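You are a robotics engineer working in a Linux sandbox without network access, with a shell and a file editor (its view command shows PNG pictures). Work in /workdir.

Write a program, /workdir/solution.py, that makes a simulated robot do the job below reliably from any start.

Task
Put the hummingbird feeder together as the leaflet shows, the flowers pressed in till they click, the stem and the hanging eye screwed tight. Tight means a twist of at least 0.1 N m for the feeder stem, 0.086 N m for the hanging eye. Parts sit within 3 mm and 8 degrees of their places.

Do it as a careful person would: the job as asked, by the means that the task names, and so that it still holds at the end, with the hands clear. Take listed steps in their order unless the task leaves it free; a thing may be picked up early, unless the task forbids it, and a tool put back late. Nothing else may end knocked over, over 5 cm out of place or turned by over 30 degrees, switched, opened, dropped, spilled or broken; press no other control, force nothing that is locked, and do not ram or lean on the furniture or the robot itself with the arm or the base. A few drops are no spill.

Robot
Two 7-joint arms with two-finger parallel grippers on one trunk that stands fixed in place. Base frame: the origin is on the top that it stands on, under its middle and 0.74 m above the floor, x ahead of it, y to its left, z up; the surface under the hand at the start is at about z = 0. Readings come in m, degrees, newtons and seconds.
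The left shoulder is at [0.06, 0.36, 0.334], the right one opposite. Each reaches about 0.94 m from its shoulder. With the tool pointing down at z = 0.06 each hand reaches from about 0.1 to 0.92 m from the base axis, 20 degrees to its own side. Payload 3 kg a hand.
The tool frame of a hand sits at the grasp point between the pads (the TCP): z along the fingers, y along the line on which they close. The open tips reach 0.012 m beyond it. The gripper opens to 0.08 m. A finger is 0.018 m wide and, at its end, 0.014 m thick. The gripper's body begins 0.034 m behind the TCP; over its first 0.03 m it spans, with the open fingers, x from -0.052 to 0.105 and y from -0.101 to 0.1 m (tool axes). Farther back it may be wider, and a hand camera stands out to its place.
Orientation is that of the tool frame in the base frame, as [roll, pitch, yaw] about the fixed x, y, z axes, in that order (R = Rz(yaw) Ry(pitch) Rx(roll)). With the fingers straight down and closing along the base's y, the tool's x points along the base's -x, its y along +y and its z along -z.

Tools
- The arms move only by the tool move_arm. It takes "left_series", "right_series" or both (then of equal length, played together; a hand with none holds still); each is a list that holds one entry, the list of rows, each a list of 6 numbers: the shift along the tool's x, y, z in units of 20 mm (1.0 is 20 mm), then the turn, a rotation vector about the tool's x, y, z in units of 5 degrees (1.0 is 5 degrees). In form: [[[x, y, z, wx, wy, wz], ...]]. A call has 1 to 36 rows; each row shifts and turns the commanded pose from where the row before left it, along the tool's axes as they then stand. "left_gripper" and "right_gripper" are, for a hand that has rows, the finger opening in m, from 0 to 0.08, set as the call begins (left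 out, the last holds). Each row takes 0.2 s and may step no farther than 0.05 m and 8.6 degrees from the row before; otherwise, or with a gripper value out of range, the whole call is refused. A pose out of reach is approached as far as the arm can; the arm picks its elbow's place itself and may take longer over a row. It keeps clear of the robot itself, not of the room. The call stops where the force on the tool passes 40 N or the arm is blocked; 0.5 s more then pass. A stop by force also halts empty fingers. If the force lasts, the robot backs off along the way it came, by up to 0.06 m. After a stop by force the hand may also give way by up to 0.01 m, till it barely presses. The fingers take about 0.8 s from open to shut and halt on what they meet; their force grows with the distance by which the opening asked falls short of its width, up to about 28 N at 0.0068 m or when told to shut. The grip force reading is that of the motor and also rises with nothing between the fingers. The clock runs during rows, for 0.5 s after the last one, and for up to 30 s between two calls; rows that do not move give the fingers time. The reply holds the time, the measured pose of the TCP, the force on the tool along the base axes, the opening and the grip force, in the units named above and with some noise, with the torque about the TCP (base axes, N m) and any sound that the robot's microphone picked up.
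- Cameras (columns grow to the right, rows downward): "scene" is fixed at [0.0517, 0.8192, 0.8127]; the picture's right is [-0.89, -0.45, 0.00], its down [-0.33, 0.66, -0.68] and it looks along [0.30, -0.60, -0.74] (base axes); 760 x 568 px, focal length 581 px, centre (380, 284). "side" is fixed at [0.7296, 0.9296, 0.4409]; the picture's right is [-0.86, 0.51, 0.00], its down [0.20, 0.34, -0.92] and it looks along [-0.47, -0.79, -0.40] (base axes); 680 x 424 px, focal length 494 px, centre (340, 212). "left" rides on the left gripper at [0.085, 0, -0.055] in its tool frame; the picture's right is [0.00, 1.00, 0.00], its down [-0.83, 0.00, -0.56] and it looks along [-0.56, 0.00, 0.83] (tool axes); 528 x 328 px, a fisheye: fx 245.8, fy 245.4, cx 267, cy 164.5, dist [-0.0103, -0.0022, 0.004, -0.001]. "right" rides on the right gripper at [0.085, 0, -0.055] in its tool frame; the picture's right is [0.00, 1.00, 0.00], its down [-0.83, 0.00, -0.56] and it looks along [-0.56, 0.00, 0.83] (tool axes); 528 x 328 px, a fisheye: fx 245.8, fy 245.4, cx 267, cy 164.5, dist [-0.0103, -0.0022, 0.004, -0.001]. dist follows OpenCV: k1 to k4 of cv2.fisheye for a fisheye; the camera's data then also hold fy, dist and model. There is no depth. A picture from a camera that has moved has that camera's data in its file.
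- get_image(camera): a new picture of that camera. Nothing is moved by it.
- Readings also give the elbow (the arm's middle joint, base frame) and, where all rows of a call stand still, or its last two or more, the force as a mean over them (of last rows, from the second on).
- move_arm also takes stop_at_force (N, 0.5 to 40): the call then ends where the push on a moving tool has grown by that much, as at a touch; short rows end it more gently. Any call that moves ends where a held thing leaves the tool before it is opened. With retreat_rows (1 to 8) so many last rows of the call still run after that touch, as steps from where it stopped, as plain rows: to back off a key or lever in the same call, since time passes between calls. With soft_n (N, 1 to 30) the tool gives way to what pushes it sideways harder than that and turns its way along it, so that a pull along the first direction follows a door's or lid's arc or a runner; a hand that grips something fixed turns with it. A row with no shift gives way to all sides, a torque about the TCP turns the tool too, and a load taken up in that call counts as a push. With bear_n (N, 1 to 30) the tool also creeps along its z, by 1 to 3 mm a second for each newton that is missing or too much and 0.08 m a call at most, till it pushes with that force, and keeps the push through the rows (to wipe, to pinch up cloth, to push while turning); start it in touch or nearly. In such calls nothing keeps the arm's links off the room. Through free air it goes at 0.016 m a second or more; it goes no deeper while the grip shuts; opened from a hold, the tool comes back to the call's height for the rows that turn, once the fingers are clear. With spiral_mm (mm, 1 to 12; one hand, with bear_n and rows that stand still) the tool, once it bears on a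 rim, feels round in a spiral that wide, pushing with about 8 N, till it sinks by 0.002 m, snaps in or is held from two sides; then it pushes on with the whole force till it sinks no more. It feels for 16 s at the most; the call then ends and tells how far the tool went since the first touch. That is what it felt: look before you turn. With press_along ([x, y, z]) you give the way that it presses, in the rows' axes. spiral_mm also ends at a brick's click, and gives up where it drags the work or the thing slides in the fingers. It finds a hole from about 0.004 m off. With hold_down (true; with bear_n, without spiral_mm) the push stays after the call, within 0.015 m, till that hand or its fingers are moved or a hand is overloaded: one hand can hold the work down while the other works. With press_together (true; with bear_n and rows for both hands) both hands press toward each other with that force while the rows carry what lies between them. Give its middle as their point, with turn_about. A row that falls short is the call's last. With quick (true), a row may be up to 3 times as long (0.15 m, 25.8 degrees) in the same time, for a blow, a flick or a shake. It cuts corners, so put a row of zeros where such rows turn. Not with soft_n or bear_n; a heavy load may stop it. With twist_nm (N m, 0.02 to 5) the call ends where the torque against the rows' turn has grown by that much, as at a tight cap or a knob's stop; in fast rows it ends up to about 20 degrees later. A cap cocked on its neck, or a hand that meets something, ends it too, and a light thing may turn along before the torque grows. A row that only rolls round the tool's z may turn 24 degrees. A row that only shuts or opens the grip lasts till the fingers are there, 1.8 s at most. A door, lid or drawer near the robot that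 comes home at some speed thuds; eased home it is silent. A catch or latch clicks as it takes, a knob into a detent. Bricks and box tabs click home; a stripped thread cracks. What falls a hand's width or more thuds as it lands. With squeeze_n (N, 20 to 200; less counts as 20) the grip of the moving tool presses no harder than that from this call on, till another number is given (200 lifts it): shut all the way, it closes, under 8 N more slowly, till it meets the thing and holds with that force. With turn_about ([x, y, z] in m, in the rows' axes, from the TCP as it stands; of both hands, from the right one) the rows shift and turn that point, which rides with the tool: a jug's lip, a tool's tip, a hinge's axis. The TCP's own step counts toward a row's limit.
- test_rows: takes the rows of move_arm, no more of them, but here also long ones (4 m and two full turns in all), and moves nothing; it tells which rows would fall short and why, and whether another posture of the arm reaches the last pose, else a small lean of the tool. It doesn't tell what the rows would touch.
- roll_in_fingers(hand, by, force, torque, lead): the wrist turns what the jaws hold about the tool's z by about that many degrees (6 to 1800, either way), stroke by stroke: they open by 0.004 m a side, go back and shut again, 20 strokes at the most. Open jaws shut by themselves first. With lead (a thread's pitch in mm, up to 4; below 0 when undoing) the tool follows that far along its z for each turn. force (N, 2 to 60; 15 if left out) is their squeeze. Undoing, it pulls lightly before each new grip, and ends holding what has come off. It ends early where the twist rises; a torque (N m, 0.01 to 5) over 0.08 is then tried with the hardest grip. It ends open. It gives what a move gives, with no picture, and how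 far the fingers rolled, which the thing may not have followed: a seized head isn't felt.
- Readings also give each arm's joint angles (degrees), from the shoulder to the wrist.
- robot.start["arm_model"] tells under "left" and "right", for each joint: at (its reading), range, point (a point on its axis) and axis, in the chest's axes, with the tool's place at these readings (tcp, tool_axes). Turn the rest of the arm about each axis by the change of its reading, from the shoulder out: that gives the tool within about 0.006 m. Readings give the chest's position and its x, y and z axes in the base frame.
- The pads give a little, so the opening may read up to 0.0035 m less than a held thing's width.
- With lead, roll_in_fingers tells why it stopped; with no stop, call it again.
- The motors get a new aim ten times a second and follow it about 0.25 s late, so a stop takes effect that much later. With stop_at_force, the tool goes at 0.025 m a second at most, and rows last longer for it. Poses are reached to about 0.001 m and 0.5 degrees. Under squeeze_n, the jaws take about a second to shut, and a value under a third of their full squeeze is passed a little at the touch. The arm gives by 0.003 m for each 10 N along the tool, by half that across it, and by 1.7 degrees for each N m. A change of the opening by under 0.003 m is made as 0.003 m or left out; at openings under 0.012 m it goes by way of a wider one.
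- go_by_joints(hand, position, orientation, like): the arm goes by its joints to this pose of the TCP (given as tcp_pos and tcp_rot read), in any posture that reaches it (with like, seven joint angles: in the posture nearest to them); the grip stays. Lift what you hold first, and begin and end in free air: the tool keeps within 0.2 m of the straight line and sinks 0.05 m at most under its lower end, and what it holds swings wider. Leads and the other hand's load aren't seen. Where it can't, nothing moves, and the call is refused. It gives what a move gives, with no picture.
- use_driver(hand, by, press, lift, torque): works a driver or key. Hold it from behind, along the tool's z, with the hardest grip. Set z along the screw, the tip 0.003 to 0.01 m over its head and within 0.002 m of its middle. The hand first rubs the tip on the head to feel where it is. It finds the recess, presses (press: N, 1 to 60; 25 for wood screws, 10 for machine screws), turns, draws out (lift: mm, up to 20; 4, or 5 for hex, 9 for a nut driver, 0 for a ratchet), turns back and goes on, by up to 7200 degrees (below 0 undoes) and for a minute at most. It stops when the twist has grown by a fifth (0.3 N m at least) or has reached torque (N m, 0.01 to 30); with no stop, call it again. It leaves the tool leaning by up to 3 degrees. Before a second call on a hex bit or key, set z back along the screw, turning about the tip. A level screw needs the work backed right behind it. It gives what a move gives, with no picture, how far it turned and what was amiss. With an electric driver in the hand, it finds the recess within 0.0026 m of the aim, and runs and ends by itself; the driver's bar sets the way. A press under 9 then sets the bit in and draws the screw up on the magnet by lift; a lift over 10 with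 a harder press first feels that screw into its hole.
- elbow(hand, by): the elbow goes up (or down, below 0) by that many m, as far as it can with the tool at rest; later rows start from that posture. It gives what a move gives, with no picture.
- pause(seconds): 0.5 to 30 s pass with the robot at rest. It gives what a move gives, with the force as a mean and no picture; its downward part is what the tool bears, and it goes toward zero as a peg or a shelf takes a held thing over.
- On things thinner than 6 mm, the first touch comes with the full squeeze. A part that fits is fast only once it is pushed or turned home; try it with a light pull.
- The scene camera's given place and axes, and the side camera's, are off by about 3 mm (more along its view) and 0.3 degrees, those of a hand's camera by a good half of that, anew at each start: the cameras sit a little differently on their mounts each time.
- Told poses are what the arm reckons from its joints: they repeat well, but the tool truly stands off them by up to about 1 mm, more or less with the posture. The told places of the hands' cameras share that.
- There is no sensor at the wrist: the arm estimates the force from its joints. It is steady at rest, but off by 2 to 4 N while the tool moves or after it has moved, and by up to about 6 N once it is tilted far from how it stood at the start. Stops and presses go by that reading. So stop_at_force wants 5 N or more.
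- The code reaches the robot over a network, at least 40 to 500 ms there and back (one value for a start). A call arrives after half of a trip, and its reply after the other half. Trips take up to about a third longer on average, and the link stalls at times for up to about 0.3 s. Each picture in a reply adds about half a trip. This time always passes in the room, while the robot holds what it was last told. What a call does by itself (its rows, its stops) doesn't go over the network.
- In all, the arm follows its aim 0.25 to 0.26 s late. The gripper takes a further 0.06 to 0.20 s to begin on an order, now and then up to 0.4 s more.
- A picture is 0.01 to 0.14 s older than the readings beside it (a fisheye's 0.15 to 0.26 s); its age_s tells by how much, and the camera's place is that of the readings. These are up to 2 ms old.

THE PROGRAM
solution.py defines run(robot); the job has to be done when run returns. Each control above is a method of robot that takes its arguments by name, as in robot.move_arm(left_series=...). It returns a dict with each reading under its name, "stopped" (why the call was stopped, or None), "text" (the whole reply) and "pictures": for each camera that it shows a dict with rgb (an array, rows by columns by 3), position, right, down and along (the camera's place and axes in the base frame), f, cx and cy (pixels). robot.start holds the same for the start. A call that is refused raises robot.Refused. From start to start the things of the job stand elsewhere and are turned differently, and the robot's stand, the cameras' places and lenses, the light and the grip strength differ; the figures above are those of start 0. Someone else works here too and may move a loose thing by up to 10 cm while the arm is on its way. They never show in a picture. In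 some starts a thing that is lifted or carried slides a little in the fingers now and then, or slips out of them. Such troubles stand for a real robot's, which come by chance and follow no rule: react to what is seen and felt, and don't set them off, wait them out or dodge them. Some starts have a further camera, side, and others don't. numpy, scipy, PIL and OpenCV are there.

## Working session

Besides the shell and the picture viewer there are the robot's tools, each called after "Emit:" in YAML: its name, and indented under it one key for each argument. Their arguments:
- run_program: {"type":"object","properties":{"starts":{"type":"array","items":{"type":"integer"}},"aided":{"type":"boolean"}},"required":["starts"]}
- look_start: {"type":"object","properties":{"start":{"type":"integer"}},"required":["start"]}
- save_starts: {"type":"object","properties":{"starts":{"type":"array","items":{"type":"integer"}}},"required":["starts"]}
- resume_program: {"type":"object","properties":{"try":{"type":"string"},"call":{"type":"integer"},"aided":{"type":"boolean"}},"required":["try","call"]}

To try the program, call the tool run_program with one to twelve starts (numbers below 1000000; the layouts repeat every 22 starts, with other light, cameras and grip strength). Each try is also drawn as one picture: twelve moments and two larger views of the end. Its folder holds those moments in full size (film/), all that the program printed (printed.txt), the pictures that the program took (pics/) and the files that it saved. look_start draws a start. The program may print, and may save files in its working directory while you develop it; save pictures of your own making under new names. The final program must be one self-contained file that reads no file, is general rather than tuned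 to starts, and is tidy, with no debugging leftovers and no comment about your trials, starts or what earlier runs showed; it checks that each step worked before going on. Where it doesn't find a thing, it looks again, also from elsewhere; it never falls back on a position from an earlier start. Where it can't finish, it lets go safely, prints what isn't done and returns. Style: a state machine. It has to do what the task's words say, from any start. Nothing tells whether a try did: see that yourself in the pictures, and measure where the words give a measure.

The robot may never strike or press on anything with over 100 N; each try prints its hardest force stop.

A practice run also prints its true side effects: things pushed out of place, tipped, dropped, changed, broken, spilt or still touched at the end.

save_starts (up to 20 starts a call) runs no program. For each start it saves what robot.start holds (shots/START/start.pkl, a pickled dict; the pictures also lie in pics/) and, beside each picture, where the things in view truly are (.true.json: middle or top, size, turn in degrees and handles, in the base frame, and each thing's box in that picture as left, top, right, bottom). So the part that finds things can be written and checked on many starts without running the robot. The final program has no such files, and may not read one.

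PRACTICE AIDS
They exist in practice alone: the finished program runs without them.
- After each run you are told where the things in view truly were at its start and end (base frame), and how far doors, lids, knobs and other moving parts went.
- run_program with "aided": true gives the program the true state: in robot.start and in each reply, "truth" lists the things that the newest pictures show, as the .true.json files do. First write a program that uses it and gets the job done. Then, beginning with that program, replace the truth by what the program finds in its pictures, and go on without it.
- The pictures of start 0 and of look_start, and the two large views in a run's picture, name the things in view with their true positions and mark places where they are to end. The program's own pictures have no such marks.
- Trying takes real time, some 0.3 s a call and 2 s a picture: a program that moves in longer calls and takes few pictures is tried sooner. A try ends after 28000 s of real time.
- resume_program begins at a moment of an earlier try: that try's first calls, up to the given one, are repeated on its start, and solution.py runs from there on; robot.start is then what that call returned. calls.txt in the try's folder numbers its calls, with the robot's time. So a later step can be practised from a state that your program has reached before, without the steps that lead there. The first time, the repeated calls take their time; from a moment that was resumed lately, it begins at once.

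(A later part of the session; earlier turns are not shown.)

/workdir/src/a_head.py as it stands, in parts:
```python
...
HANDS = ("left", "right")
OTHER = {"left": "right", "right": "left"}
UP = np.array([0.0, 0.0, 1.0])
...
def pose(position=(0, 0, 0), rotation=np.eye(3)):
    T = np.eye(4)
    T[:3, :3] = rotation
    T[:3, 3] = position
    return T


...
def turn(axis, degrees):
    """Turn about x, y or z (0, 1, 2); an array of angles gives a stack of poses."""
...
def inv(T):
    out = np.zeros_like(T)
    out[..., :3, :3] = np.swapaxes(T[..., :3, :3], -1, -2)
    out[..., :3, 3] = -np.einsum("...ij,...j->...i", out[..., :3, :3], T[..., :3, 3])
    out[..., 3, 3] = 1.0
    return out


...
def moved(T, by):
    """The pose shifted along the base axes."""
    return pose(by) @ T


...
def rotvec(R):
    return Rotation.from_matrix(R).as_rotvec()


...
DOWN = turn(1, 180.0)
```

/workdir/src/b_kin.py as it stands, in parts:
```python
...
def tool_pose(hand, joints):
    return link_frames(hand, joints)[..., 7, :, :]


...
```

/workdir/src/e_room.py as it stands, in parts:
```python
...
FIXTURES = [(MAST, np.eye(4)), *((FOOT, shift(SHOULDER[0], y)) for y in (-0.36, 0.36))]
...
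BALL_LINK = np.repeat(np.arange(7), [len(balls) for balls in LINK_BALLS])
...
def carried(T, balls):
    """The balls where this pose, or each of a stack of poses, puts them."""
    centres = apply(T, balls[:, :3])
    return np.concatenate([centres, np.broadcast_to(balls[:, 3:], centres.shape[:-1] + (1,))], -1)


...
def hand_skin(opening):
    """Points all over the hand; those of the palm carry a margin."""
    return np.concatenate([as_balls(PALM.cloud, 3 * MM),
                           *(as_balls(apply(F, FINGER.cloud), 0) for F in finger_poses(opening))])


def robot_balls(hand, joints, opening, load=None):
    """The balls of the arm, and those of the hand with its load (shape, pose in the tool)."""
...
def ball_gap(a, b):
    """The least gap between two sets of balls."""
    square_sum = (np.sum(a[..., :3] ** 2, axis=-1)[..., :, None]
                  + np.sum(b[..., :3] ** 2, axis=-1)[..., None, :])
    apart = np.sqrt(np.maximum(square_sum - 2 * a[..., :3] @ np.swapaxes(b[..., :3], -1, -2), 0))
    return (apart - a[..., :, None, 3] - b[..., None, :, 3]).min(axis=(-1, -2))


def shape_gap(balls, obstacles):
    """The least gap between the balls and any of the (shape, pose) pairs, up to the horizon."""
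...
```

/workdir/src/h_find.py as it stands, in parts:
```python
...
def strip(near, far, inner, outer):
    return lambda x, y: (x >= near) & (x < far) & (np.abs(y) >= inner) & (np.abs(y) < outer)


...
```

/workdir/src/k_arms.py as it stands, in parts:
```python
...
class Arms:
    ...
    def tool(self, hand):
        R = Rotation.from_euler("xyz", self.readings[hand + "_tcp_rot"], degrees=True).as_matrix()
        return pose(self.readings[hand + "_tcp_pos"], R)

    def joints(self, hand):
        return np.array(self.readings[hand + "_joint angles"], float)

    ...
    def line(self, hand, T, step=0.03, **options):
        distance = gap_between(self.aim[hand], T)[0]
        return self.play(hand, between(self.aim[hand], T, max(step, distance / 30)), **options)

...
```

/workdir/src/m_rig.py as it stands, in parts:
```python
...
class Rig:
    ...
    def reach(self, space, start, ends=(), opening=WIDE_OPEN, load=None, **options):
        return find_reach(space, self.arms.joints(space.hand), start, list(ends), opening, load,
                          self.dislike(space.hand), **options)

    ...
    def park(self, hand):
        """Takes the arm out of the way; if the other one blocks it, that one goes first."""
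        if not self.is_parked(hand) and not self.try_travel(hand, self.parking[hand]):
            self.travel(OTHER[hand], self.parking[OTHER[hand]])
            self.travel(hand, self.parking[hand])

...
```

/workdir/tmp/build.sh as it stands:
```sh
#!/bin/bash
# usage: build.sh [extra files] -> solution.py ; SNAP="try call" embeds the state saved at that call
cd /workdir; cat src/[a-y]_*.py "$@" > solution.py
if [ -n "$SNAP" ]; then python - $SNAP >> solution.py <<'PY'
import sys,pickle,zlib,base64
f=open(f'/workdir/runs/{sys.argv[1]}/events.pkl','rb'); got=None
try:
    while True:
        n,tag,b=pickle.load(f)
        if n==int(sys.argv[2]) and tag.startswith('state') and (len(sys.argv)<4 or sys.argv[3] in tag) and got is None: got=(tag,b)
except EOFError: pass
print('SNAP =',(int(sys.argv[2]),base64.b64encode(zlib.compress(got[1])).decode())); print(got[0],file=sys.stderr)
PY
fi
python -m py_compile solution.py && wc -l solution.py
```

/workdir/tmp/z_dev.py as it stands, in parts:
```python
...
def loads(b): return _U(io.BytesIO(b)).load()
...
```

```bash
cd /workdir; cat tmp/lib.py tmp/s1.py; cat src/d_vision.py
```

```text
import glob,pickle,time,sys,json
for _f in sorted(glob.glob('/workdir/src/[a-y]_*.py')): exec(compile(open(_f).read(),_f,'exec'))
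from PIL import Image
np.set_printoptions(precision=3,suppress=True,linewidth=200)
def save(rows,name='/workdir/tmp/v.png'):
    R=[]
    for r in rows:
        h=max(i.shape[0] for i in r); R.append(np.hstack([np.pad(i,((0,h-i.shape[0]),(0,2),(0,0))) for i in r]))
    w=max(r.shape[1] for r in R)
    Image.fromarray(np.vstack([np.pad(r,((0,2),(0,w-r.shape[1]),(0,0))) for r in R])).save(name)
def grid(ims,cols,name='/workdir/tmp/v.png'): save([ims[i:i+cols] for i in range(0,len(ims),cols)],name)
def overlay(view,shape,T,size=300,half=None,blockers=(),text='',cue=None):
    rows=contour_rows(shape,T,view,blockers,2)
    c=view.project(apply(T,shape.middle))
    uv=view.project(rows[:,:3])
    if half is None: half=max(np.abs(uv-c).max()+6,12) if len(uv) else 60
    s=size/(2*half); M=np.array([[s,0,size/2-s*c[0]],[0,s,size/2-s*c[1]]])
    src=(255*(view.rgb/255)**0.8) if cue is None else np.dstack([view.cue(cue)*255]*3)
    im=cv2.warpAffine(src.astype(np.uint8),M,(size,size),flags=cv2.INTER_CUBIC)
    for p,r in zip(uv,rows):
        q=(M@[*p,1]*16).round().astype(int)
        cv2.circle(im,tuple(q),14,(0,255,0) if r[7]>0.3 and abs(r[6])<1 else (0,80,255),-1,cv2.LINE_AA,4)
    cv2.putText(im,text,(2,12),0,0.42,(255,255,255),1)
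    return im
def start(n): return pickle.load(open(f'/workdir/shots/{n}/start.pkl','rb'))
def data(name): 
    D=pickle.load(open(f'/workdir/runs/{name}/shots.pkl','rb')); return D

def mkview(s):
    h=s['hand'];o=HANDS[h=='left'];T=s['pose'][h]
    bl=[(PALM_BODY,T)]+[(FINGER_SHADOW,T@F) for F in finger_poses(s['gap'][h])]+hand_shapes(s['pose'][o],s['gap'][o])+FIXTURES
    return View(s['pic'],T@s['mount'],bl,np.concatenate([robot_balls(k,s['q'][k],0.08)[0] for k in HANDS]))
exec(open('/workdir/tmp/z_dev.py').read())
def events(name):
    f=open(f'/workdir/runs/{name}/events.pkl','rb'); E=[]
    try:
        while True: E.append(pickle.load(f))
    except EOFError: return E
def state(name,n,tag='state'):
    return loads(next(b for k,t,b in events(name) if k==n and tag in t and t.startswith('state')))
def showfits(name,calls,size=220,cols=6):
    ims=[]
    for k,t,b in events(name):
        if t=='fit' and k in calls:
            fits,views,bl=loads(b)
            for f in fits:
                for v in views[:2]: ims.append(overlay(v,f.shape,f.T,size,blockers=list(bl)+[(o.shape,o.T) for o in fits if o is not f],text=str(k)))
    grid(ims,cols)
exec(open('/workdir/tmp/fake.py').read())
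def survey_views(name):
    """the views of the first survey, rebuilt from the saved pictures"""
    E=events(name); return loads(next(b for k,t,b in E if t=='survey'))
def pic_view(name,file,job):
    def cam(f):
        j=json.load(open(f'/workdir/runs/{name}/pics/{f}.json')); return j,pose(j['position'],np.array([j['right'],j['down'],j['along']]).T)
    h=file.split('_')[1]; first=state(name,0); j0,C0=cam('000_'+h); j,C=cam(file)
    T=C@inv(C0)@first.arms.tool(h); T=pose(T[:3,3],Rotation.from_matrix(T[:3,:3]).as_matrix())
    j['rgb']=np.array(Image.open(f'/workdir/runs/{name}/pics/{file}.png').convert('RGB'))
    return View(j,T@job.arms.mount[h],[(PALM_BODY,T),*FIXTURES,*((FINGER_SHADOW,T@F) for F in finger_poses(0.08))])
def hand_pics(name): return [f[:-4] for f in sorted(os.listdir(f'/workdir/runs/{name}/pics')) if f.endswith(('left.png','right.png')) and not f.startswith('000')]
exec(open('tmp/lib.py').read())
showfits(sys.argv[1],list(map(int,sys.argv[2:])) or range(99999),size=300,cols=4)


# --------------------------------------------------------------------------------------------
# Pictures, colour cues and the fit of a shape to its contours
# --------------------------------------------------------------------------------------------

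def ramp(value, low, high):
    return np.clip((value - low) / (high - low), 0, 1)


def sample(image, uv):
    flat = uv.reshape(-1, uv.shape[-2], 2).astype(np.float32)
    out = cv2.remap(image, flat, None, cv2.INTER_LINEAR, borderMode=cv2.BORDER_REPLICATE)
    return out.reshape(uv.shape[:-1] + image.shape[2:])


class View:
    """A picture, the pose of its camera (x right, y down, z ahead) and what blocks its sight."""

    def __init__(self, picture, camera, blockers=(), balls=np.zeros((0, 4))):
        self.rgb = np.asarray(picture["rgb"], np.float32)
        self.size = np.array(self.rgb.shape[1::-1])
        self.camera = camera
        self.focal = np.array([picture["f"], picture.get("fy", picture["f"])])
        self.centre = np.array([picture["cx"], picture["cy"]])
        self.dist = np.asarray(picture["dist"])
        self.blockers, self.balls = list(blockers), balls
        self.cues = {}

    @property
    def eye(self):
        return self.camera[:3, 3]

    def bent(self, theta):
        t2, k = np.minimum(theta, 1.6) ** 2, self.dist
        return theta * (1 + t2 * (k[0] + t2 * (k[1] + t2 * (k[2] + t2 * k[3]))))

    def project(self, points):
        p = (points - self.eye) @ self.camera[:3, :3]
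        r = np.maximum(np.hypot(p[..., 0], p[..., 1]), 1e-9)
        return self.centre + self.focal * p[..., :2] * (
            self.bent(np.arctan2(r, p[..., 2])) / r)[..., None]

    def rays(self, uv):
        p = (np.asarray(uv, float) - self.centre) / self.focal
        r = np.maximum(np.linalg.norm(p, axis=-1, keepdims=True), 1e-9)
        table = np.linspace(0, 1.5, 600)
        theta = np.interp(r, self.bent(table), table)
        return np.concatenate([p / r * np.sin(theta), np.cos(theta)], -1) @ self.camera[:3, :3].T

    def on_level(self, uv, z):
        rays = self.rays(uv)
        return self.eye + rays * ((z - self.eye[2]) / np.minimum(rays[..., 2:], -1e-3))

    def inside(self, uv, border=3):
        ok = np.all((uv > border) & (uv < self.size - 1 - border), axis=-1)
        return ok & (np.linalg.norm((uv - self.centre) / self.focal, axis=-1) < 1.04)

    def unblocked(self, points, blockers=()):
        """Which of the points the robot and these (shape, pose) pairs leave in sight."""
        blockers = self.blockers + list(blockers)
        bounds = [(*apply(T, shape.middle), shape.radius) for shape, T in blockers]
        balls = np.concatenate([np.reshape(bounds, (-1, 4)), self.balls])
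        rays, centres = points - self.eye, balls[:, :3] - self.eye
        lengths, dots = np.sum(rays ** 2, axis=1), centres @ rays.T
        t = np.clip(dots / lengths, 0, 1)
        met = (np.sum(centres ** 2, axis=1) - balls[:, 3] ** 2)[:, None] < t * (2 * dots - t * lengths)
        free = ~met[len(blockers):].any(axis=0)
        for (shape, T), near in zip(blockers, met):
            near = near & free
            if near.any():
                free[near] = shape.entry(apply(inv(T), self.eye), rays[near] @ T[:3, :3]) > 1
        return free

    def seen(self, points, blockers=()):
        seen = self.inside(self.project(points))
        seen[seen] = self.unblocked(points[seen], blockers)
        return seen

    def open_to_table(self, blockers=()):
        """A picture that is 1 where the sight down to the table is free, else 0."""
        grid = np.stack(np.meshgrid(*(np.arange(1, n, 3.0) for n in self.size)), axis=-1)
        free = self.seen(self.on_level(grid.reshape(-1, 2), MM), blockers).reshape(grid.shape[:2])
        free = cv2.erode(free.astype(np.float32), np.ones((3, 3)))
        return cv2.resize(free, tuple(self.size), interpolation=cv2.INTER_NEAREST)

    def shifted(self, by):
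        view = copy.copy(self)
        view.camera = moved(self.camera, by)
        return view

    def cue(self, name):
        """How much each pixel looks like this colour, from 0 to 1."""
        if not self.cues:
            self.cues.update(colour_cues(self.rgb))
        return self.cues[name]


def colour_cues(rgb):
    """The colour cast is taken from the wooden top, whose shades lie along warm = amber."""
    r, g, b = np.moveaxis(np.log(cv2.GaussianBlur(rgb, (0, 0), 0.7) + 10), 2, 0)
    warm, amber = r - g, g - b
    wood = (warm > 0.15) & (warm < 0.6) & (amber > 0.1) & (amber < 0.6) & (g > 3.9)
    cast = np.median((warm - amber)[wood]) if wood.mean() > 0.05 else 0.0
    lean = warm - amber - cast
    level = np.percentile(warm[wood] + amber[wood], 70) / 2 if wood.mean() > 0.05 else 0.32
    not_green = ramp(warm, -0.07, 0.07)
    cues = {
        "red": ramp(lean, 0.2, 0.6) * ramp(warm, 0.2, 0.4),
        "yellow": ramp(-lean, 0.2, 0.5) * not_green,
        "brass": np.maximum(ramp(-lean, 0.15, 0.4), ramp(amber - level, 0.12, 0.32)) * not_green,
        "teal": ramp(-warm, 0.1, 0.4) * ramp(-amber, -0.12, 0.02),
        "green": ramp(-warm, 0.0, 0.25) * ramp(amber, 0.0, 0.12),
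        "pale": ramp(level - (np.abs(warm) + np.abs(amber)) / 2, 0.2 * level, 0.6 * level)
        * ramp(g, 3.8, 4.3),
        "wood": ramp(-np.abs(lean), -0.25, -0.15) * ramp(warm + amber, 0.7 * level, 1.2 * level),
        "dark": -1.4 * np.maximum(np.maximum(r, g), b)}
    return {name: image.astype(np.float32) for name, image in cues.items()}


def measure_edges(view, cue, points, outward, reach):
    """Looks across each contour point for the step where the cue ends. Gives the step's offset
    (pixels, outward), its weight (0 where there is none) and the pixels to a metre."""
    uv = view.project(points)
    normal = view.project(points + 1e-4 * outward) - uv
    scale = np.linalg.norm(normal, axis=1)
    normal /= scale[:, None]
    steps = np.arange(-reach - 2.5, reach + 2.6, 0.5)
    profile = sample(view.cue(cue), uv[:, None] + steps[:, None] * normal[:, None])
    kernel = np.array([1, 1, 1, 1, 0.6, 0, -0.6, -1, -1, -1, -1]) / 4.6
    drop = ndimage.correlate1d(profile, kernel, axis=1)[:, 5:-5]
    steps = steps[5:-5]
    best = np.argmax(np.minimum(drop, 0.9) * np.exp(-0.35 * (steps / reach) ** 2) + 0.05 * drop, 1)
    weight = ramp(drop[np.arange(len(best)), best], 0.15, 0.45)
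    offset = steps[best]
    if reach <= 3:
        fine = np.arange(-2.5, 2.6, 0.25)
        for _ in range(2):
            colour = sample(view.rgb, uv[:, None] + (offset[:, None] + fine)[..., None]
                            * normal[:, None])
            change = np.linalg.norm(colour - colour[:, -3:].mean(axis=1, keepdims=True), axis=2)
            change = np.maximum.accumulate(change[:, ::-1], axis=1)
            contrast = np.maximum(change[:, -2], 1e-3)
            share = np.minimum(change / contrast[:, None], 1)
            offset = offset + np.clip(share.sum(axis=1) * 0.25 - 2.625, -1, 1)
        weight = weight * ramp(contrast, 8, 30)
    return offset, weight, scale / 1e-4


class Fit:
    """A shape, a guess at its pose, and how well the pictures bear it out. The pose is expected
    within sigma of the first guess: mm along, then degrees about, the given axes."""

    def __init__(self, shape, T, sigma=(20, 20, 20, 40, 40, 40), axes=np.eye(3), pivot=None):
        self.shape, self.T, self.guess = shape, T, T
        self.pivot = shape.middle if pivot is None else pivot
        self.stiffness = np.kron(np.eye(2), axes.T) / np.concatenate(
            [np.multiply(sigma[:3], MM), np.radians(sigma[3:])])[:, None]
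        self.support, self.supports, self.counts = 0.0, [], []
        self.score, self.purities = -np.inf, []

    def merit(self):
        return self.support * np.sum(self.counts)

    def drift(self):
        return np.concatenate([apply(self.T, self.pivot) - apply(self.guess, self.pivot),
                               rotvec(self.T[:3, :3] @ self.guess[:3, :3].T)])

    def advance(self, step):
        pivot = apply(self.T, self.pivot)
        self.T = pose(pivot) @ nudge(step) @ pose(-pivot) @ self.T


def contour_rows(shape, T, view, blockers, reach):
    """Every visible contour point as a row: the point, its outward direction, the offset, weight
    and scale of its edge, and whether it belongs to a hole."""
    rows = [np.zeros((0, 10))]
    for cue, points, outward in shape.contours(apply(inv(T), view.eye)):
        points, outward = apply(T, points), outward @ T[:3, :3].T
        seen = view.seen(points, blockers)
        if seen.any():
            points, outward = points[seen], outward[seen]
            rows.append(np.column_stack([points, outward,
                                         *measure_edges(view, cue, points, outward, reach),
                                         np.full(len(points), cue == "dark")]))
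    return np.concatenate(rows)


def refine(fits, views, blockers=(), reaches=(7, 7, 5, 3, 3, 2, 2), slack=0.5):
    """Moves the poses till their contours lie on the edges in the pictures. The poses hold for
    the first view; the other cameras may be about slack mm off where they are thought to be.
    Blur may widen all outlines, and all holes, by a part of a pixel; that is estimated too."""
    first_view = 8 * len(fits)
    offsets = np.zeros((len(views), 3))
    stiffness = block_diag(*(block_diag(fit.stiffness, np.eye(2) / 0.3) for fit in fits),
                           np.eye(3) / 1e-6, np.eye(3 * len(views) - 3) / (slack * MM))
    prior = stiffness.T @ stiffness
    for reach in reaches:
        blocks = []
        for f, fit in enumerate(fits):
            others = list(blockers) + [(other.shape, other.T) for other in fits if other is not fit]
            for v, view in enumerate(views):
                rows = contour_rows(fit.shape, fit.T, view.shifted(offsets[v]), others, reach)
                push, hole = rows[:, 3:6] * rows[:, 8:9], rows[:, 9:]
                J = np.zeros((len(rows), len(prior)))
                J[:, 8 * f:8 * f + 8] = np.hstack(
                    [push, np.cross(rows[:, :3] - apply(fit.T, fit.pivot), push), hole, 1 - hole])
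                J[:, first_view + 3 * v:first_view + 3 * v + 3] = -push
                blocks.append(np.hstack([J, rows[:, 6:8], np.tile((f, v), (len(rows), 1))]))
        rows = np.concatenate(blocks)
        J, (offset, weight, of_fit, of_view) = rows[:, :-4], rows[:, -4:].T
        away = np.concatenate([*(np.append(fit.drift(), (0, 0)) for fit in fits), offsets.ravel()])
        step = np.zeros(len(prior))
        for _ in range(4):
            w = weight / (1 + ((offset - J @ step) / (0.25 * reach)) ** 2) / (0.4 * reach) ** 2
            step = np.linalg.solve(J.T @ (J * w[:, None]) + prior, J.T @ (w * offset) - prior @ away)
        offsets += step[first_view:].reshape(-1, 3)
        good = (weight > 0.3) & (np.abs(offset - J @ step) < 1.0)
        for f, fit in enumerate(fits):
            fit.advance(step[8 * f:8 * f + 6])
            own = [(of_fit == f) & (of_view == v) for v in range(len(views))]
            fit.counts = np.array([good[rows].sum() for rows in own])
            fit.supports = fit.counts / (np.sum(own, axis=1) + 3)
            fit.support = fit.counts.sum() / (np.sum(own) + 3)
    return fits[0]


# --------------------------------------------------------------------------------------------
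# The fingers in their own camera: they tell where that camera sits on its mount
# --------------------------------------------------------------------------------------------

CAMERA_SLANT = 34.25
CAMERA_MOUNT = shift(0.085, 0, -0.055) @ turn(1, -CAMERA_SLANT) @ turn(2, 90)
PAD_NEAR, PAD_FAR, PAD_BACK, PAD_TIP, PAD_THICK = 10.95, -8.05, -5.72, 7.88, 8.0


class Pads:
    """The edges of the dark finger pads that stand out in the hand's own picture."""

    middle = np.zeros(3)

    def __init__(self, opening):
        inner = opening / MM / 2
        outer = inner + PAD_THICK
        front = loop_edges([(PAD_NEAR, outer, PAD_BACK), (PAD_NEAR, outer, PAD_TIP),
                            (PAD_NEAR, inner + 1, PAD_TIP)], (1, 0, 0), closed=False)
        back = loop_edges([(PAD_FAR, inner + 1, PAD_BACK), (PAD_FAR, outer, PAD_BACK),
                           (PAD_NEAR, outer, PAD_BACK)], (0, 0, -1), closed=False)
        edges = np.concatenate([front, back])
        self.edges = np.concatenate([edges, edges * (1, -1, 1)])

    def contours(self, eye):
        p, t, side, _ = np.moveaxis(self.edges, 1, 0)
        out = unit(np.cross(t, p - eye))
        return [("dark", p, out * np.sign(np.sum(out * side, axis=1))[:, None])]


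def calibrate_camera(picture, opening):
    """The camera's pose in the tool frame, from a picture of the fingers."""
    view, pads = View(picture, CAMERA_MOUNT), Pads(opening)
    fits = [Fit(pads, np.eye(4), (2, 2, 2, 0.15, 0.15, 0.15)) for _ in range(9)]
    for fit, (up, across) in zip(fits, product((-3, 0, 3), repeat=2)):
        fit.T = pose(apply(CAMERA_MOUNT, np.array([across, up, 0]) * MM) - CAMERA_MOUNT[:3, 3])
        refine([fit], [view])
    return inv(max(fits, key=lambda fit: fit.support).T) @ CAMERA_MOUNT
```

```bash
cd /workdir; awk '($1>=268 && $1<=287) || ($1>=354 && $1<=358) || ($1>=395 && $1<=399)' runs/027_start1/moves.txt | grep -v "off aim" | sed "s/'press_along.*\]}/}/" | cut -c1-150; grep -A22 "^329 " runs/027_start1/texts.txt | grep -i "stop\|joint" | cut -c1-400
```

```text
268 move_arm right {} [267.7 150.7  71.6] F [-1.2  1.1  0.3] M [ 0.03 -0.33  0.05] gap 12.6 29.0  
269 move_arm right {'stop_at_force': 10} [268.6 150.8  66.1] F [-2.1 -1.9  1.2] M [ 0.12 -0.39  0.13] gap 12.6 29.2 stopped in row 1 (right hand): the
270 move_arm right {'bear_n': 12, } [268.9 151.1  66.3] F [-1.9 -4.3 10.3] M [ 0.16 -0.33  0.14] gap 12.6 29.2  
271 move_arm right {'bear_n': 20, } [269.4 152.3  65.8] F [-3.6 -6.9 21.1] M [ 0.11 -0.31  0.1 ] gap 12.6 28.8  
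272 move_arm right {'bear_n': 30, } [269.8 152.9  64.9] F [-5.1 -8.7 30. ] M [ 0.25 -0.44  0.08] gap 12.6 29.2  
273 move_arm right {} [269.9 152.8  64.8] F [-0.8  1.4 14.9] M [ 0.14 -0.32  0.06] gap 12.6 28.8  
274 move_arm right {'stop_at_force': 10} [270.1 152.8  64.8] F [-1.2 -0.3  2.7] M [ 0.   -0.33  0.03] gap 12.6 28.7 stopped in row 1 (right hand): the
275 move_arm right {'bear_n': 12, } [270.1 153.   64.8] F [-2.6 -3.9 11.8] M [-0.09 -0.31  0.02] gap 12.6 29.5  
276 move_arm right {'bear_n': 20, } [270.2 153.4  64.8] F [-3.8 -7.  19.4] M [-0.14 -0.32  0.03] gap 12.6 29.6  
277 move_arm right {'bear_n': 30, } [270.3 154.1  64.8] F [-3.5 -8.  29.5] M [-0.2  -0.29 -0.02] gap 12.6 29.5  
278 move_arm right {} [270.1 154.1  64.7] F [ 1.   2.8 14.8] M [ 0.19 -0.37 -0.1 ] gap 12.6 29.0  
279 move_arm right {'stop_at_force': 10} [270.1 154.   64.7] F [-1.1 -0.4  2.1] M [ 0.02 -0.21 -0.06] gap 12.6 29.1 stopped in row 1 (right hand): the
280 move_arm right {'bear_n': 12, } [270.7 154.7  64.6] F [-2.9 -3.6 12.2] M [ 0.02 -0.24 -0.07] gap 12.6 28.8  
281 move_arm right {'bear_n': 20, } [270.8 154.9  64.5] F [-3. -5. 19.] M [ 0.01 -0.24 -0.07] gap 12.6 28.8  
282 move_arm right {'bear_n': 30, } [271.2 156.   64.4] F [-2.5 -6.3 30.1] M [-0.01 -0.29 -0.1 ] gap 12.6 28.6  
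283 move_arm right {} [266.9 148.8  58. ] F [-0.9 -1.2  2.1] M [ 0.21 -0.4   0.11] gap 12.6 29.1  
284 move_arm right {'stop_at_force': 10} [267.1 150.   57.7] F [ 0.1 -0.1  0. ] M [ 0.22 -0.54 -0.04] gap 12.6 28.6 stopped in row 1 (right hand): the
285 move_arm right {'right_gripper': 0.0216} [265.9 149.7  57.3] F [-1.2 -0.7 -0.8] M [ 0.08 -0.44 -0.09] gap 21.6 0.1  
286 move_arm right {} [268.3 151.  101.9] F [-2.3  0.3  0.7] M [-0.06 -0.47 -0.15] gap 21.6 0.0  
287 move_arm right {'right_gripper': 0.08} [268.7 150.9 122.3] F [ 0.7 -1.2  0.2] M [ 0.18 -0.07 -0.22] gap 79.6 0.0  
354 move_arm left {} [198.6 117.1  65.1] F [-0.2  1.6  3.2] M [-0.24  0.09  0.21] gap 12.6 28.8 stopped in row 2 (left hand): the force on the tool pa
355 move_arm left {'stop_at_force': 10} [199.3 117.1  64.9] F [0.3 1.3 1.9] M [-0.19 -0.11  0.17] gap 12.6 29.3 stopped in row 1 (left hand): the forc
356 move_arm left {'bear_n': 12, } [199.6 116.4  57.4] F [1.3 1.1 6. ] M [-0.08 -0.08  0.3 ] gap 13.0 29.3  {'heard': 'snap', 'stops so far': '5, the 
357 move_arm left {'left_gripper': 0.0216} [199.8 116.   57.7] F [2.2 1.1 4.1] M [-0.13  0.2   0.2 ] gap 22.0 0.7  {'stops so far': '5, the hardest at
358 move_arm left {} [201.4 113.9 101. ] F [ 1.5  1.8 -0.2] M [-0.3   0.16  0.12] gap 22.0 0.0  {'stops so far': '5, the hardest at 86 N'}
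395 move_arm right {} [233.6 215.6  71.6] F [-1.5 -0.5 -1.1] M [-0.07 -0.41  0.02] gap 12.6 29.0  {'stops so far': '5, the hardest at 86 N'}
396 move_arm right {'stop_at_force': 10} [234.5 215.7  61. ] F [ 0.1 -0.2  2.3] M [ 0.02 -0.38  0.19] gap 12.6 28.7 stopped in row 1 (right hand): the
397 move_arm right {'bear_n': 12, } [234.8 215.8  58.7] F [-0.4 -1.9  9.9] M [ 0.12 -0.15 -0.02] gap 13.0 29.1  {'heard': 'snap', 'stops so far': '5, 
398 move_arm right {'right_gripper': 0.0216} [234.8 215.5  58.5] F [-0.4  0.  -1.4] M [ 0.14 -0.26  0.01] gap 22.0 0.1  {'stops so far': '5, the harde
399 move_arm right {} [229.9 210.7  98.9] F [ 1.2 -0.5  0.7] M [ 0.16 -0.08  0.09] gap 22.0 0.1  {'stops so far': '5, the hardest at 86 N'}
left_joint angles: [76.6, -0.5, -17.0, 172.9, -1.8, 13.7, -28.8]
right_joint angles: [-7.3, 52.1, 67.9, 111.0, -38.6, 62.3, -102.0]
left joints allow a turn about the tool's z of: [180.0, -140.0]
stops so far: 1, the hardest at 53 N
stopped in row 2 (left hand): the force on the tool passed its limit at 53 N (the readings are from after the stop); the commanded pose is now the measured one
```

```bash
cd /workdir; export OMP_NUM_THREADS=1 OPENBLAS_NUM_THREADS=1; python tmp/s1.py 027_start1 310 323 362 
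```

```text
(no output)
```

View /workdir/tmp/v.png

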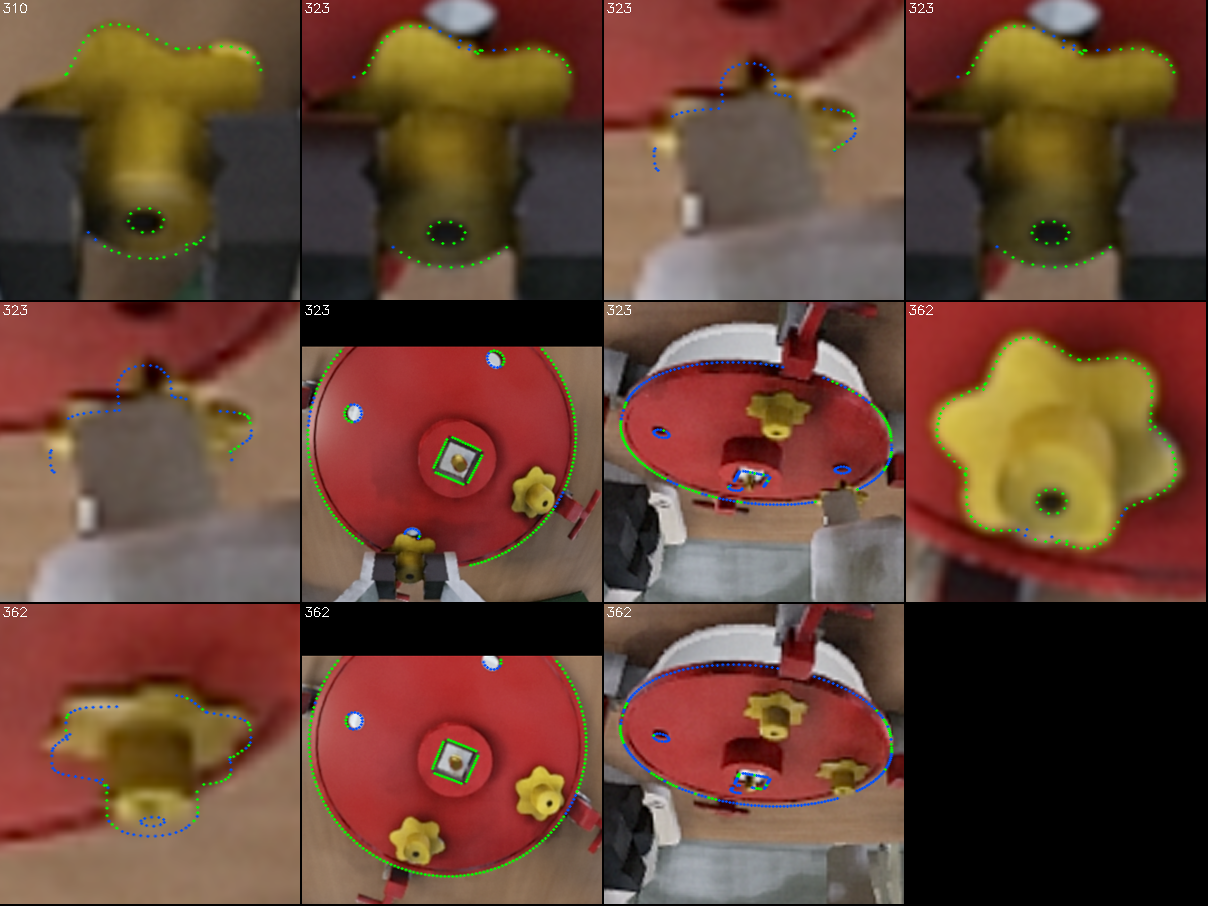

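```bash
cd /workdir; awk '($1>=422 && $1<=431) || ($1>=474 && $1<=478)' runs/027_start1/moves.txt | cut -c1-170; grep -A22 "^427 " runs/027_start1/texts.txt | grep -i "stop\|joint ang\|right_tcp" | cut -c1-300; echo; grep -n "SETBACK" runs/027_start12/log.txt | cut -c1-120;  awk '($1>=40 && $1<=44)|| ($1>=254 && $1<=256)' runs/027_start12/moves.txt | cut -c1-170; for n in 43 256; do grep -A22 "^$n " runs/027_start12/texts.txt | grep -i "stop\|joint ang\|_tcp" | cut -c1-300; done
```

```text
422 go_by_joints left {} [ 323.3 -245.6  222.8] F [1.3 0.4 1.6] M [-0.03  0.01 -0.06] gap 79.9 0.1  {'stops so far': '5, the hardest at 86 N'}
423 go_by_joints left {} [ 222.8 -301.1   89.3] F [1.3 2.  2.4] M [-0.08 -0.16  0.02] gap 79.9 0.1  {'stops so far': '5, the hardest at 86 N'}
424 pause  {'seconds': 0.5}  {'stops so far': '5, the hardest at 86 N'}
426 move_arm left {'left_gripper': 0.0294} [ 203.6 -296.1   55.2] F [1.6 0.9 0.5] M [-0.02 -0.1   0.23] gap 29.5 0.0  {'stops so far': '5, the hardest at 86 N'}
427 move_arm left {'stop_at_force': 10} [ 197.5 -294.2   44.6] F [0.7 2.5 1.1] M [-0.17 -0.1   0.16] gap 29.5 0.0  {'left hand out of reach, approached as far as the arm 
428 move_arm left {} [ 197.6 -294.2   44.7] F [0.8 2.3 1.1] M [-0.14 -0.1   0.14] gap 29.5 0.0  {'stops so far': '5, the hardest at 86 N'}
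429 move_arm left {'left_gripper': 0.0375} [ 197.6 -294.2   44.6] F [0.3 2.3 1.5] M [-0.06 -0.25  0.18] gap 37.4 0.0  {'stops so far': '5, the hardest at 86 N'}
430 move_arm left {'stop_at_force': 15} [ 219.4 -300.6   83.8] F [0.7 1.9 0.1] M [-0.36 -0.18  0.02] gap 37.4 0.1  {'stops so far': '5, the hardest at 86 N'}
431 move_arm left {'left_gripper': 0.08} [ 219.4 -300.6   83.7] F [0.6 1.9 0.1] M [-0.36 -0.19  0.03] gap 79.6 0.1  {'stops so far': '5, the hardest at 86 N'}
474 pause  {'seconds': 0.5}  {'stops so far': '5, the hardest at 86 N'}
476 move_arm left {'left_gripper': 0.0294} [ 202.8 -296.7   55. ] F [1.3 2.1 1.7] M [-0.26  0.11 -0.08] gap 29.5 0.1  {'stops so far': '5, the hardest at 86 N'}
477 move_arm left {'stop_at_force': 10} [ 198.3 -295.5   46.9] F [0.9 1.9 1.3] M [-0.03 -0.03  0.15] gap 29.5 0.1  {'left hand out of reach, approached as far as the arm 
478 move_arm left {} [ 198.2 -295.4   46.9] F [0.9 1.7 1.3] M [-0.04 -0.03  0.15] gap 29.5 0.0  {'stops so far': '5, the hardest at 86 N'}
left_joint angles: [37.4, 67.7, 48.9, 79.1, -22.5, 66.7, 66.6]
right_tcp_pos: [0.3472, -0.58, 0.3703]
right_tcp_rot: [179.9, -29.2, 179.9]
right_joint angles: [-36.7, -18.1, 6.6, 130.6, -12.4, 93.0, -28.6]
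stops so far: 5, the hardest at 86 N

6:[43 83s] FETCH SETBACK the fingers met something at the perch 
45:[174 305s] INSPECT SETBACK the right arm has no way for its next move 
66:[256 446s] FETCH SETBACK the fingers met something at the perch 
72:[292 515s] FETCH SETBACK there is no room to take the perch 
79:[335 598s] FETCH SETBACK the fingers met something at the perch 
85:[370 661s] FETCH SETBACK there is no room to take the perch 
92:[415 746s] FETCH SETBACK the fingers met something at the perch 
98:[451 816s] FETCH SETBACK there is no room to take the perch 
105:[495 899s] FETCH SETBACK the fingers met something at the perch 
111:[530 962s] FETCH SETBACK there is no room to take the perch 
118:[575 1045s] FETCH SETBACK the fingers met something at the perch 
124:[612 1118s] FETCH SETBACK there is no room to take the perch 
131:[656 1203s] FETCH SETBACK the fingers met something at the perch 
137:[691 1267s] FETCH SETBACK there is no room to take the perch 
40 pause  {'seconds': 0.5}  
42 move_arm right {'right_gripper': 0.0282} [ 193.5 -391.1   82.2] F [-0.1 -0.1  2. ] M [ 0.06 -0.15  0.05] gap 28.3 0.0  {'right hand out of reach, approached as far as 
43 move_arm right {'stop_at_force': 10} [ 193.5 -391.1   82.3] F [-0.1  0.1  2.2] M [ 0.03 -0.14  0.07] gap 28.3 0.1  {'right hand out of reach, approached as far as the 
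44 move_arm right {} [ 193.5 -391.1   82.2] F [-0.5  0.3  1.9] M [ 0.02 -0.17  0.06] gap 28.3 0.0  
255 move_arm right {'right_gripper': 0.0282} [ 193.7 -390.9   83.6] F [-1.5  0.4  0.2] M [ 0.   -0.11 -0.11] gap 27.7 0.1  {'right hand out of reach, approached as far as
256 move_arm right {'stop_at_force': 10} [ 192.3 -388.6   75.5] F [0.1 0.1 1.1] M [-0.12  0.03 -0.11] gap 27.7 0.1  {'right hand out of reach, approached as far as the ar
left_tcp_pos: [0.3475, 0.5798, 0.3702]
left_tcp_rot: [-179.9, -29.4, -180.0]
left_joint angles: [-37.4, -18.0, 7.2, 130.5, -12.3, 93.1, -28.8]
right_tcp_pos: [0.1935, -0.3911, 0.0823]
right_tcp_rot: [-178.9, 19.9, -53.5]
right_joint angles: [-16.5, 14.0, -20.7, 162.2, -153.4, -26.1, -9.8]
left_tcp_pos: [0.3475, 0.5798, 0.3702]
left_tcp_pos: [0.3471, 0.5786, 0.3703]
left_tcp_rot: [-179.9, -29.3, -180.0]
left_joint angles: [-37.0, -18.3, 7.1, 130.7, -12.3, 93.0, -28.7]
right_tcp_pos: [0.1923, -0.3886, 0.0755]
right_tcp_rot: [-180.0, -19.1, 124.9]
right_joint angles: [-21.5, 14.5, -14.2, 162.3, -155.3, -23.8, -185.1]
left_tcp_pos: [0.347, 0.5786, 0.3703]
```

```bash
cd /workdir; export OMP_NUM_THREADS=1 OPENBLAS_NUM_THREADS=1; cat src/b_kin.py; cat > tmp/oor.py <<'E'
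exec(open('tmp/lib.py').read())
import re
def blocks(run):
    t=open(f'runs/{run}/texts.txt').read()
    for m in re.split(r'\n(?=\d+ t: )','\n'+t):
        if m.strip(): yield m
def gaps(h,q,o,qo,g):
    arm,hand=robot_balls(h,q,g); oa,oh=robot_balls(o,qo,0.08)
    T=tool_pose(h,q); skin=carried(T,hand_skin(round(g,3))); skin[:,3]=0
    r={}
    r['hand-foot']=shape_gap(skin,FIXTURES[1:]); r['hand-mast']=shape_gap(skin,FIXTURES[:1])
    r['arm-mast']=shape_gap(arm[BALL_LINK>=2],FIXTURES[:1]); r['arm-foot']=shape_gap(arm[BALL_LINK>=2],FIXTURES[1:])
    r['hand-other']=ball_gap(skin,oa); r['arm-other']=ball_gap(arm[BALL_LINK>=2],oa)
    r['hand-own01']=ball_gap(skin,arm[BALL_LINK<=1]); r['hand-own234']=ball_gap(skin,arm[(BALL_LINK>=2)&(BALL_LINK<=4)]); r['wrist-own']=ball_gap(arm[BALL_LINK>=5],arm[BALL_LINK<=1]); r['fore-own']=ball_gap(arm[BALL_LINK==4],arm[BALL_LINK<=1])
    return {k:round(float(v)*1000) for k,v in r.items() if v<0.049}
if __name__=='__main__':
  for run in sorted(os.listdir('runs')):
    if not os.path.exists(f'runs/{run}/texts.txt'): continue
    last=None
    for b in blocks(run):
        m=re.search(r'(left|right) hand out of reach[^\n]*',b)
        if m:
            h=m.group(1); o=OTHER[h]
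            J={k:np.array(json.loads(re.search(k+r'_joint angles: (\[.*?\])',b).group(1))) for k in HANDS}
            g=float(re.search(h+r'_finger_gap: (\S+)',b).group(1))
            if last is not None and np.abs(last-J[h]).max()<3: continue
            last=J[h]
            print(run,b.split()[0],h,J[h].round(),gaps(h,J[h],o,J[o],g),m.group(0)[60:200])
E
python tmp/oor.py
```

```text
# --------------------------------------------------------------------------------------------
# Arm kinematics (joint angles as they are read, in degrees; the left arm mirrors the right)
# --------------------------------------------------------------------------------------------

SHOULDER = np.array([0.06, -0.36, 0.334])
UPPER_ARM, ELBOW_OFFSET, FOREARM, WRIST_OFFSET, WRIST_TO_TCP = 0.316, 0.0825, 0.384, 0.088, 0.207
JOINT_RANGE = np.array([[-164, 164], [-99, 99], [-164, 164], [6, 174], [-164, 164], [-33, 179],
                        [-209, 119]], float)
JOINT_SIGN = np.array([1, 1, 1, -1, 1, -1, 1.0])
JOINT_ZERO = np.array([0, 0, 0, 0, 0, 180, 0.0])
LINKS = [pose(SHOULDER), turn(0, -90), turn(0, 90) @ shift(z=UPPER_ARM),
         shift(ELBOW_OFFSET) @ turn(0, 90), shift(-ELBOW_OFFSET) @ turn(0, -90) @ shift(z=FOREARM),
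         turn(0, 90), shift(WRIST_OFFSET) @ turn(0, 90)]
FLANGE = shift(z=WRIST_TO_TCP) @ turn(2, 180)
MIRROR = np.diag([1.0, -1.0, 1.0, 1.0])


def sided(hand, T):
    return MIRROR @ T @ MIRROR if hand == "left" else T


def link_frames(hand, joints):
    """The frames of the seven links and of the tool, shape (..., 8, 4, 4)."""
    q = np.asarray(joints, float) * JOINT_SIGN + JOINT_ZERO
    T, frames = np.eye(4), []
    for i, link in enumerate(LINKS):
        T = T @ link @ turn(2, q[..., i])
        frames.append(T)
    frames.append(T @ FLANGE)
    return sided(hand, np.stack(frames, axis=-3))


def tool_pose(hand, joints):
    return link_frames(hand, joints)[..., 7, :, :]


def postures(hand, T, margin=4.0, step=4.0):
    """All the joint angles that put the tool at T, sampled along the last joint."""
    T = sided(hand, T)
    q7 = np.arange(JOINT_RANGE[6, 0] + margin, JOINT_RANGE[6, 1] - margin, step)
    wrist = T @ inv(FLANGE) @ turn(2, -q7) @ inv(LINKS[6])
    v = apply(inv(wrist), SHOULDER[None])[:, 0]
    upper, lower = np.hypot(UPPER_ARM, ELBOW_OFFSET), np.hypot(FOREARM, ELBOW_OFFSET)
    cosine = (upper ** 2 + lower ** 2 - np.sum(v * v, axis=1)) / (2 * upper * lower)
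    q4 = (np.arccos(np.clip(cosine, -1, 1)) - np.pi - np.arctan2(ELBOW_OFFSET, UPPER_ARM)
          - np.arctan2(ELBOW_OFFSET, FOREARM))
    ux = ELBOW_OFFSET * (1 - np.cos(q4)) - UPPER_ARM * np.sin(q4)
    uy = ELBOW_OFFSET * np.sin(q4) - UPPER_ARM * np.cos(q4) - FOREARM
    ok = np.tile((np.abs(cosine) < 1) & (np.abs(v[:, 2]) < np.abs(ux)), 2)
    q5 = np.arcsin(np.clip(v[:, 2] / ux, -1, 1))
    q5 = np.concatenate([q5, np.pi - q5])[ok]
    q7, q4, ux, uy, v, wrist = (np.concatenate([a, a])[ok] for a in (q7, q4, ux, uy, v, wrist))
    q6 = np.arctan2(uy, ux * np.cos(q5)) - np.arctan2(v[:, 1], v[:, 0])
    q4, q5, q6 = np.degrees([q4, q5, q6])
    R = wrist @ inv(LINKS[3] @ turn(2, q4) @ LINKS[4] @ turn(2, q5) @ LINKS[5] @ turn(2, q6))
    found = []
    for s in (1, -1):
        q1 = np.degrees(np.arctan2(s * R[:, 1, 2], s * R[:, 0, 2]))
        q2 = s * np.degrees(np.arccos(np.clip(R[:, 2, 2], -1, 1)))
        q3 = np.degrees(np.arctan2(s * R[:, 2, 1], -s * R[:, 2, 0]))
        found.append(np.stack([q1, q2, q3, -q4, wrap(q5), wrap(180 - q6), q7], axis=1))
    found = np.concatenate(found)
    found = found[joint_margin(found) > margin]
    return found[elbow_is_up(found)]


def elbow_is_up(joints):
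    """Whether the elbow stands well above the line from the shoulder to the wrist."""
    points = link_frames("right", joints)[..., :3, 3] - SHOULDER
    elbow, line = points[..., 3, :], unit(points[..., 5, :])
    return unit(elbow - line * np.sum(elbow * line, axis=-1, keepdims=True))[..., 2] > 0.55


def joint_margin(joints):
    return np.minimum(joints - JOINT_RANGE[:, 0], JOINT_RANGE[:, 1] - joints).min(axis=-1)


def jacobian(hand, frames):
    """Tool shift (m) and turn (radians) for a radian of each joint."""
    axes = frames[..., :7, :3, 2] * (JOINT_SIGN * (-1 if hand == "left" else 1))[:, None]
    levers = frames[..., 7:, :3, 3] - frames[..., :7, :3, 3]
    return np.swapaxes(np.concatenate([np.cross(axes, levers), axes], axis=-1), -1, -2)


def follow(hand, joints, poses):
    """The joint angles with which the arm tracks these tool poses; None where it cannot."""
    track = []
    q = np.array(joints, float)
    for T in poses:
        for _ in range(6):
            frames = link_frames(hand, q)
            error = np.concatenate([T[:3, 3] - frames[7, :3, 3],
                                    rotvec(T[:3, :3] @ frames[7, :3, :3].T)])
            if np.abs(error).max() < 2e-4:
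                break
            J = jacobian(hand, frames)
            q = q + np.degrees(J.T @ np.linalg.solve(J @ J.T + 1e-5 * np.eye(6), error))
        else:
            return None
        if joint_margin(q) < 1.5 or np.abs(q - (track[-1] if track else joints)).max() > 20:
            return None
        track.append(q)
    return np.array(track)
015_start4 260 right [ 28. -16.  23. 144. -17.  50.  18.] {'hand-other': -12, 'arm-other': 11, 'hand-own234': 21} ow 19 (row 19: the arm would meet the other arm; short by 0.008 m and 1.0 degrees)
025_start23 304 left [  69.  -23.   -8.  158.  -16.   80. -191.] {'arm-other': 14, 'hand-own234': 20} w 1 (row 1: the arm would meet the other arm; short by 0.001 m and 3.0 degrees)
026_start23 388 right [  59.    5.   14.  122.   -2.   54. -126.] {'hand-other': 13, 'arm-other': 48, 'hand-own234': 20} ow 5 (row 5: the arm would meet the other arm; short by 0.0 m and 13.0 degrees)
027_start1 427 left [ 37.  68.  49.  79. -22.  67.  67.] {'hand-foot': 38, 'hand-other': 36, 'arm-other': 29, 'hand-own234': 21} w 2 (row 2: the arm would meet the robot's body; short by 0.015 m and 0.0 degrees)
027_start12 42 right [ -16.   14.  -21.  162. -153.  -26.  -10.] {'hand-foot': 34, 'hand-own01': 41, 'hand-own234': 20} ow 1 (row 1: the arm would meet the robot's body; short by 0.006 m and 0.0 degrees)
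027_start12 46 right [ -21.    7.  -14.  160. -164.  -33.    3.] {'hand-own01': 49, 'hand-own234': 20} ow 2 (row 2: joint 5, 6 at its end (1 is at the shoulder); short by 0.006 m and 0.0 degrees)
027_start12 255 right [ -21.   13.  -15.  162. -157.  -26. -183.] {'hand-foot': 21, 'hand-own01': 16, 'hand-own234': 20} ow 1 (row 1: the arm would meet the robot's body; short by 0.008 m and 0.0 degrees)
027_start12 334 right [ -24.   14.  -12.  162. -157.  -26.   -4.] {'hand-foot': 33, 'hand-own01': 40, 'hand-own234': 20} ow 1 (row 1: the arm would meet the robot's body; short by 0.006 m and 0.0 degrees)
027_start12 338 right [ -20.    7.  -14.  160. -164.  -33.    4.] {'hand-own01': 48, 'hand-own234': 20} ow 2 (row 2: joint 5, 6 at its end (1 is at the shoulder); short by 0.004 m and 0.0 degrees)
027_start12 414 right [ -21.   14.  -16.  162. -155.  -26.   -6.] {'hand-foot': 33, 'hand-own01': 41, 'hand-own234': 20} ow 1 (row 1: the arm would meet the robot's body; short by 0.008 m and 0.0 degrees)
027_start12 498 right [ -19.    6.  -17.  161. -163.  -33.    2.] {'hand-own01': 47, 'hand-own234': 20} ow 2 (row 2: joint 5, 6 at its end (1 is at the shoulder); short by 0.011 m and 0.0 degrees)
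027_start12 574 right [ -24.   14.  -12.  161. -158.  -26.   -3.] {'hand-foot': 34, 'hand-own01': 41, 'hand-own234': 20} ow 1 (row 1: the arm would meet the robot's body; short by 0.006 m and 0.0 degrees)
027_start12 655 right [ -25.   13.  -13.  162. -156.  -26.   -7.] {'hand-foot': 33, 'hand-own01': 40, 'hand-own234': 20} ow 1 (row 1: the arm would meet the robot's body; short by 0.008 m and 0.0 degrees)
027_start12 659 right [ -21.    7.  -16.  161. -162.  -33.    1.] {'hand-own01': 48, 'hand-own234': 20} ow 2 (row 2: joint 5, 6 at its end (1 is at the shoulder); short by 0.007 m and 0.0 degrees)
```

```bash
cd /workdir; cat > tmp/x7.py <<'E'

def run(robot):
    import pickle
    rig=Rig(robot); arms=rig.arms; out=[]
    for h in HANDS: arms.line(h, moved(arms.tool(h), UP*0.06))
    rig.park('right')
    def test(h,poses):
        rows=[]
        for A,B in zip([arms.aim[h]]+poses,poses):
            D=inv(A)@B; rows.append([*(D[:3,3]/0.02),*(np.degrees(rotvec(D[:3,:3]))/5)])
        try: r=robot.test_rows(**{h+'_series':[np.round(rows,5).tolist()]})
        except robot.Refused as e: return 'REF '+str(e)
        return r['text']
    def probe(h,centre,dirs,zs,tag):
        for d,z,yaw,lean in product(dirs,zs,range(-150,181,30),(0,25,50)):
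            R=turn(2,d)@turn(1,lean)@turn(2,yaw)@DOWN
            u=turn(2,d)[:3,0]
            far=moved(R,np.array([*centre,z])+u*0.27); near=moved(R,np.array([*centre,z])+u*0.03)
            out.append((tag,h,d,z,yaw,lean,far,near,{k:arms.joints(k) for k in HANDS},test(h,[moved(far,UP*0.15),far,near])))
    arms.line('left',pose((0.4,0.0,0.3),DOWN[:3,:3]))
    probe('left',(0.06,-0.36),(0,45,80),(0.02,),'otherfoot')
    probe('left',(0.0,0.0),(0,-45),(0.02,),'mast')
    probe('left',(0.06,0.36),(0,-60),(0.02,),'ownfoot')
    pickle.dump(out,open('probe.pkl','wb'))
    for o in out[:200:25]: print(o[:6],o[-1][:400])
E
tmp/build.sh tmp/x7.py
```

```text
2709 solution.py
```

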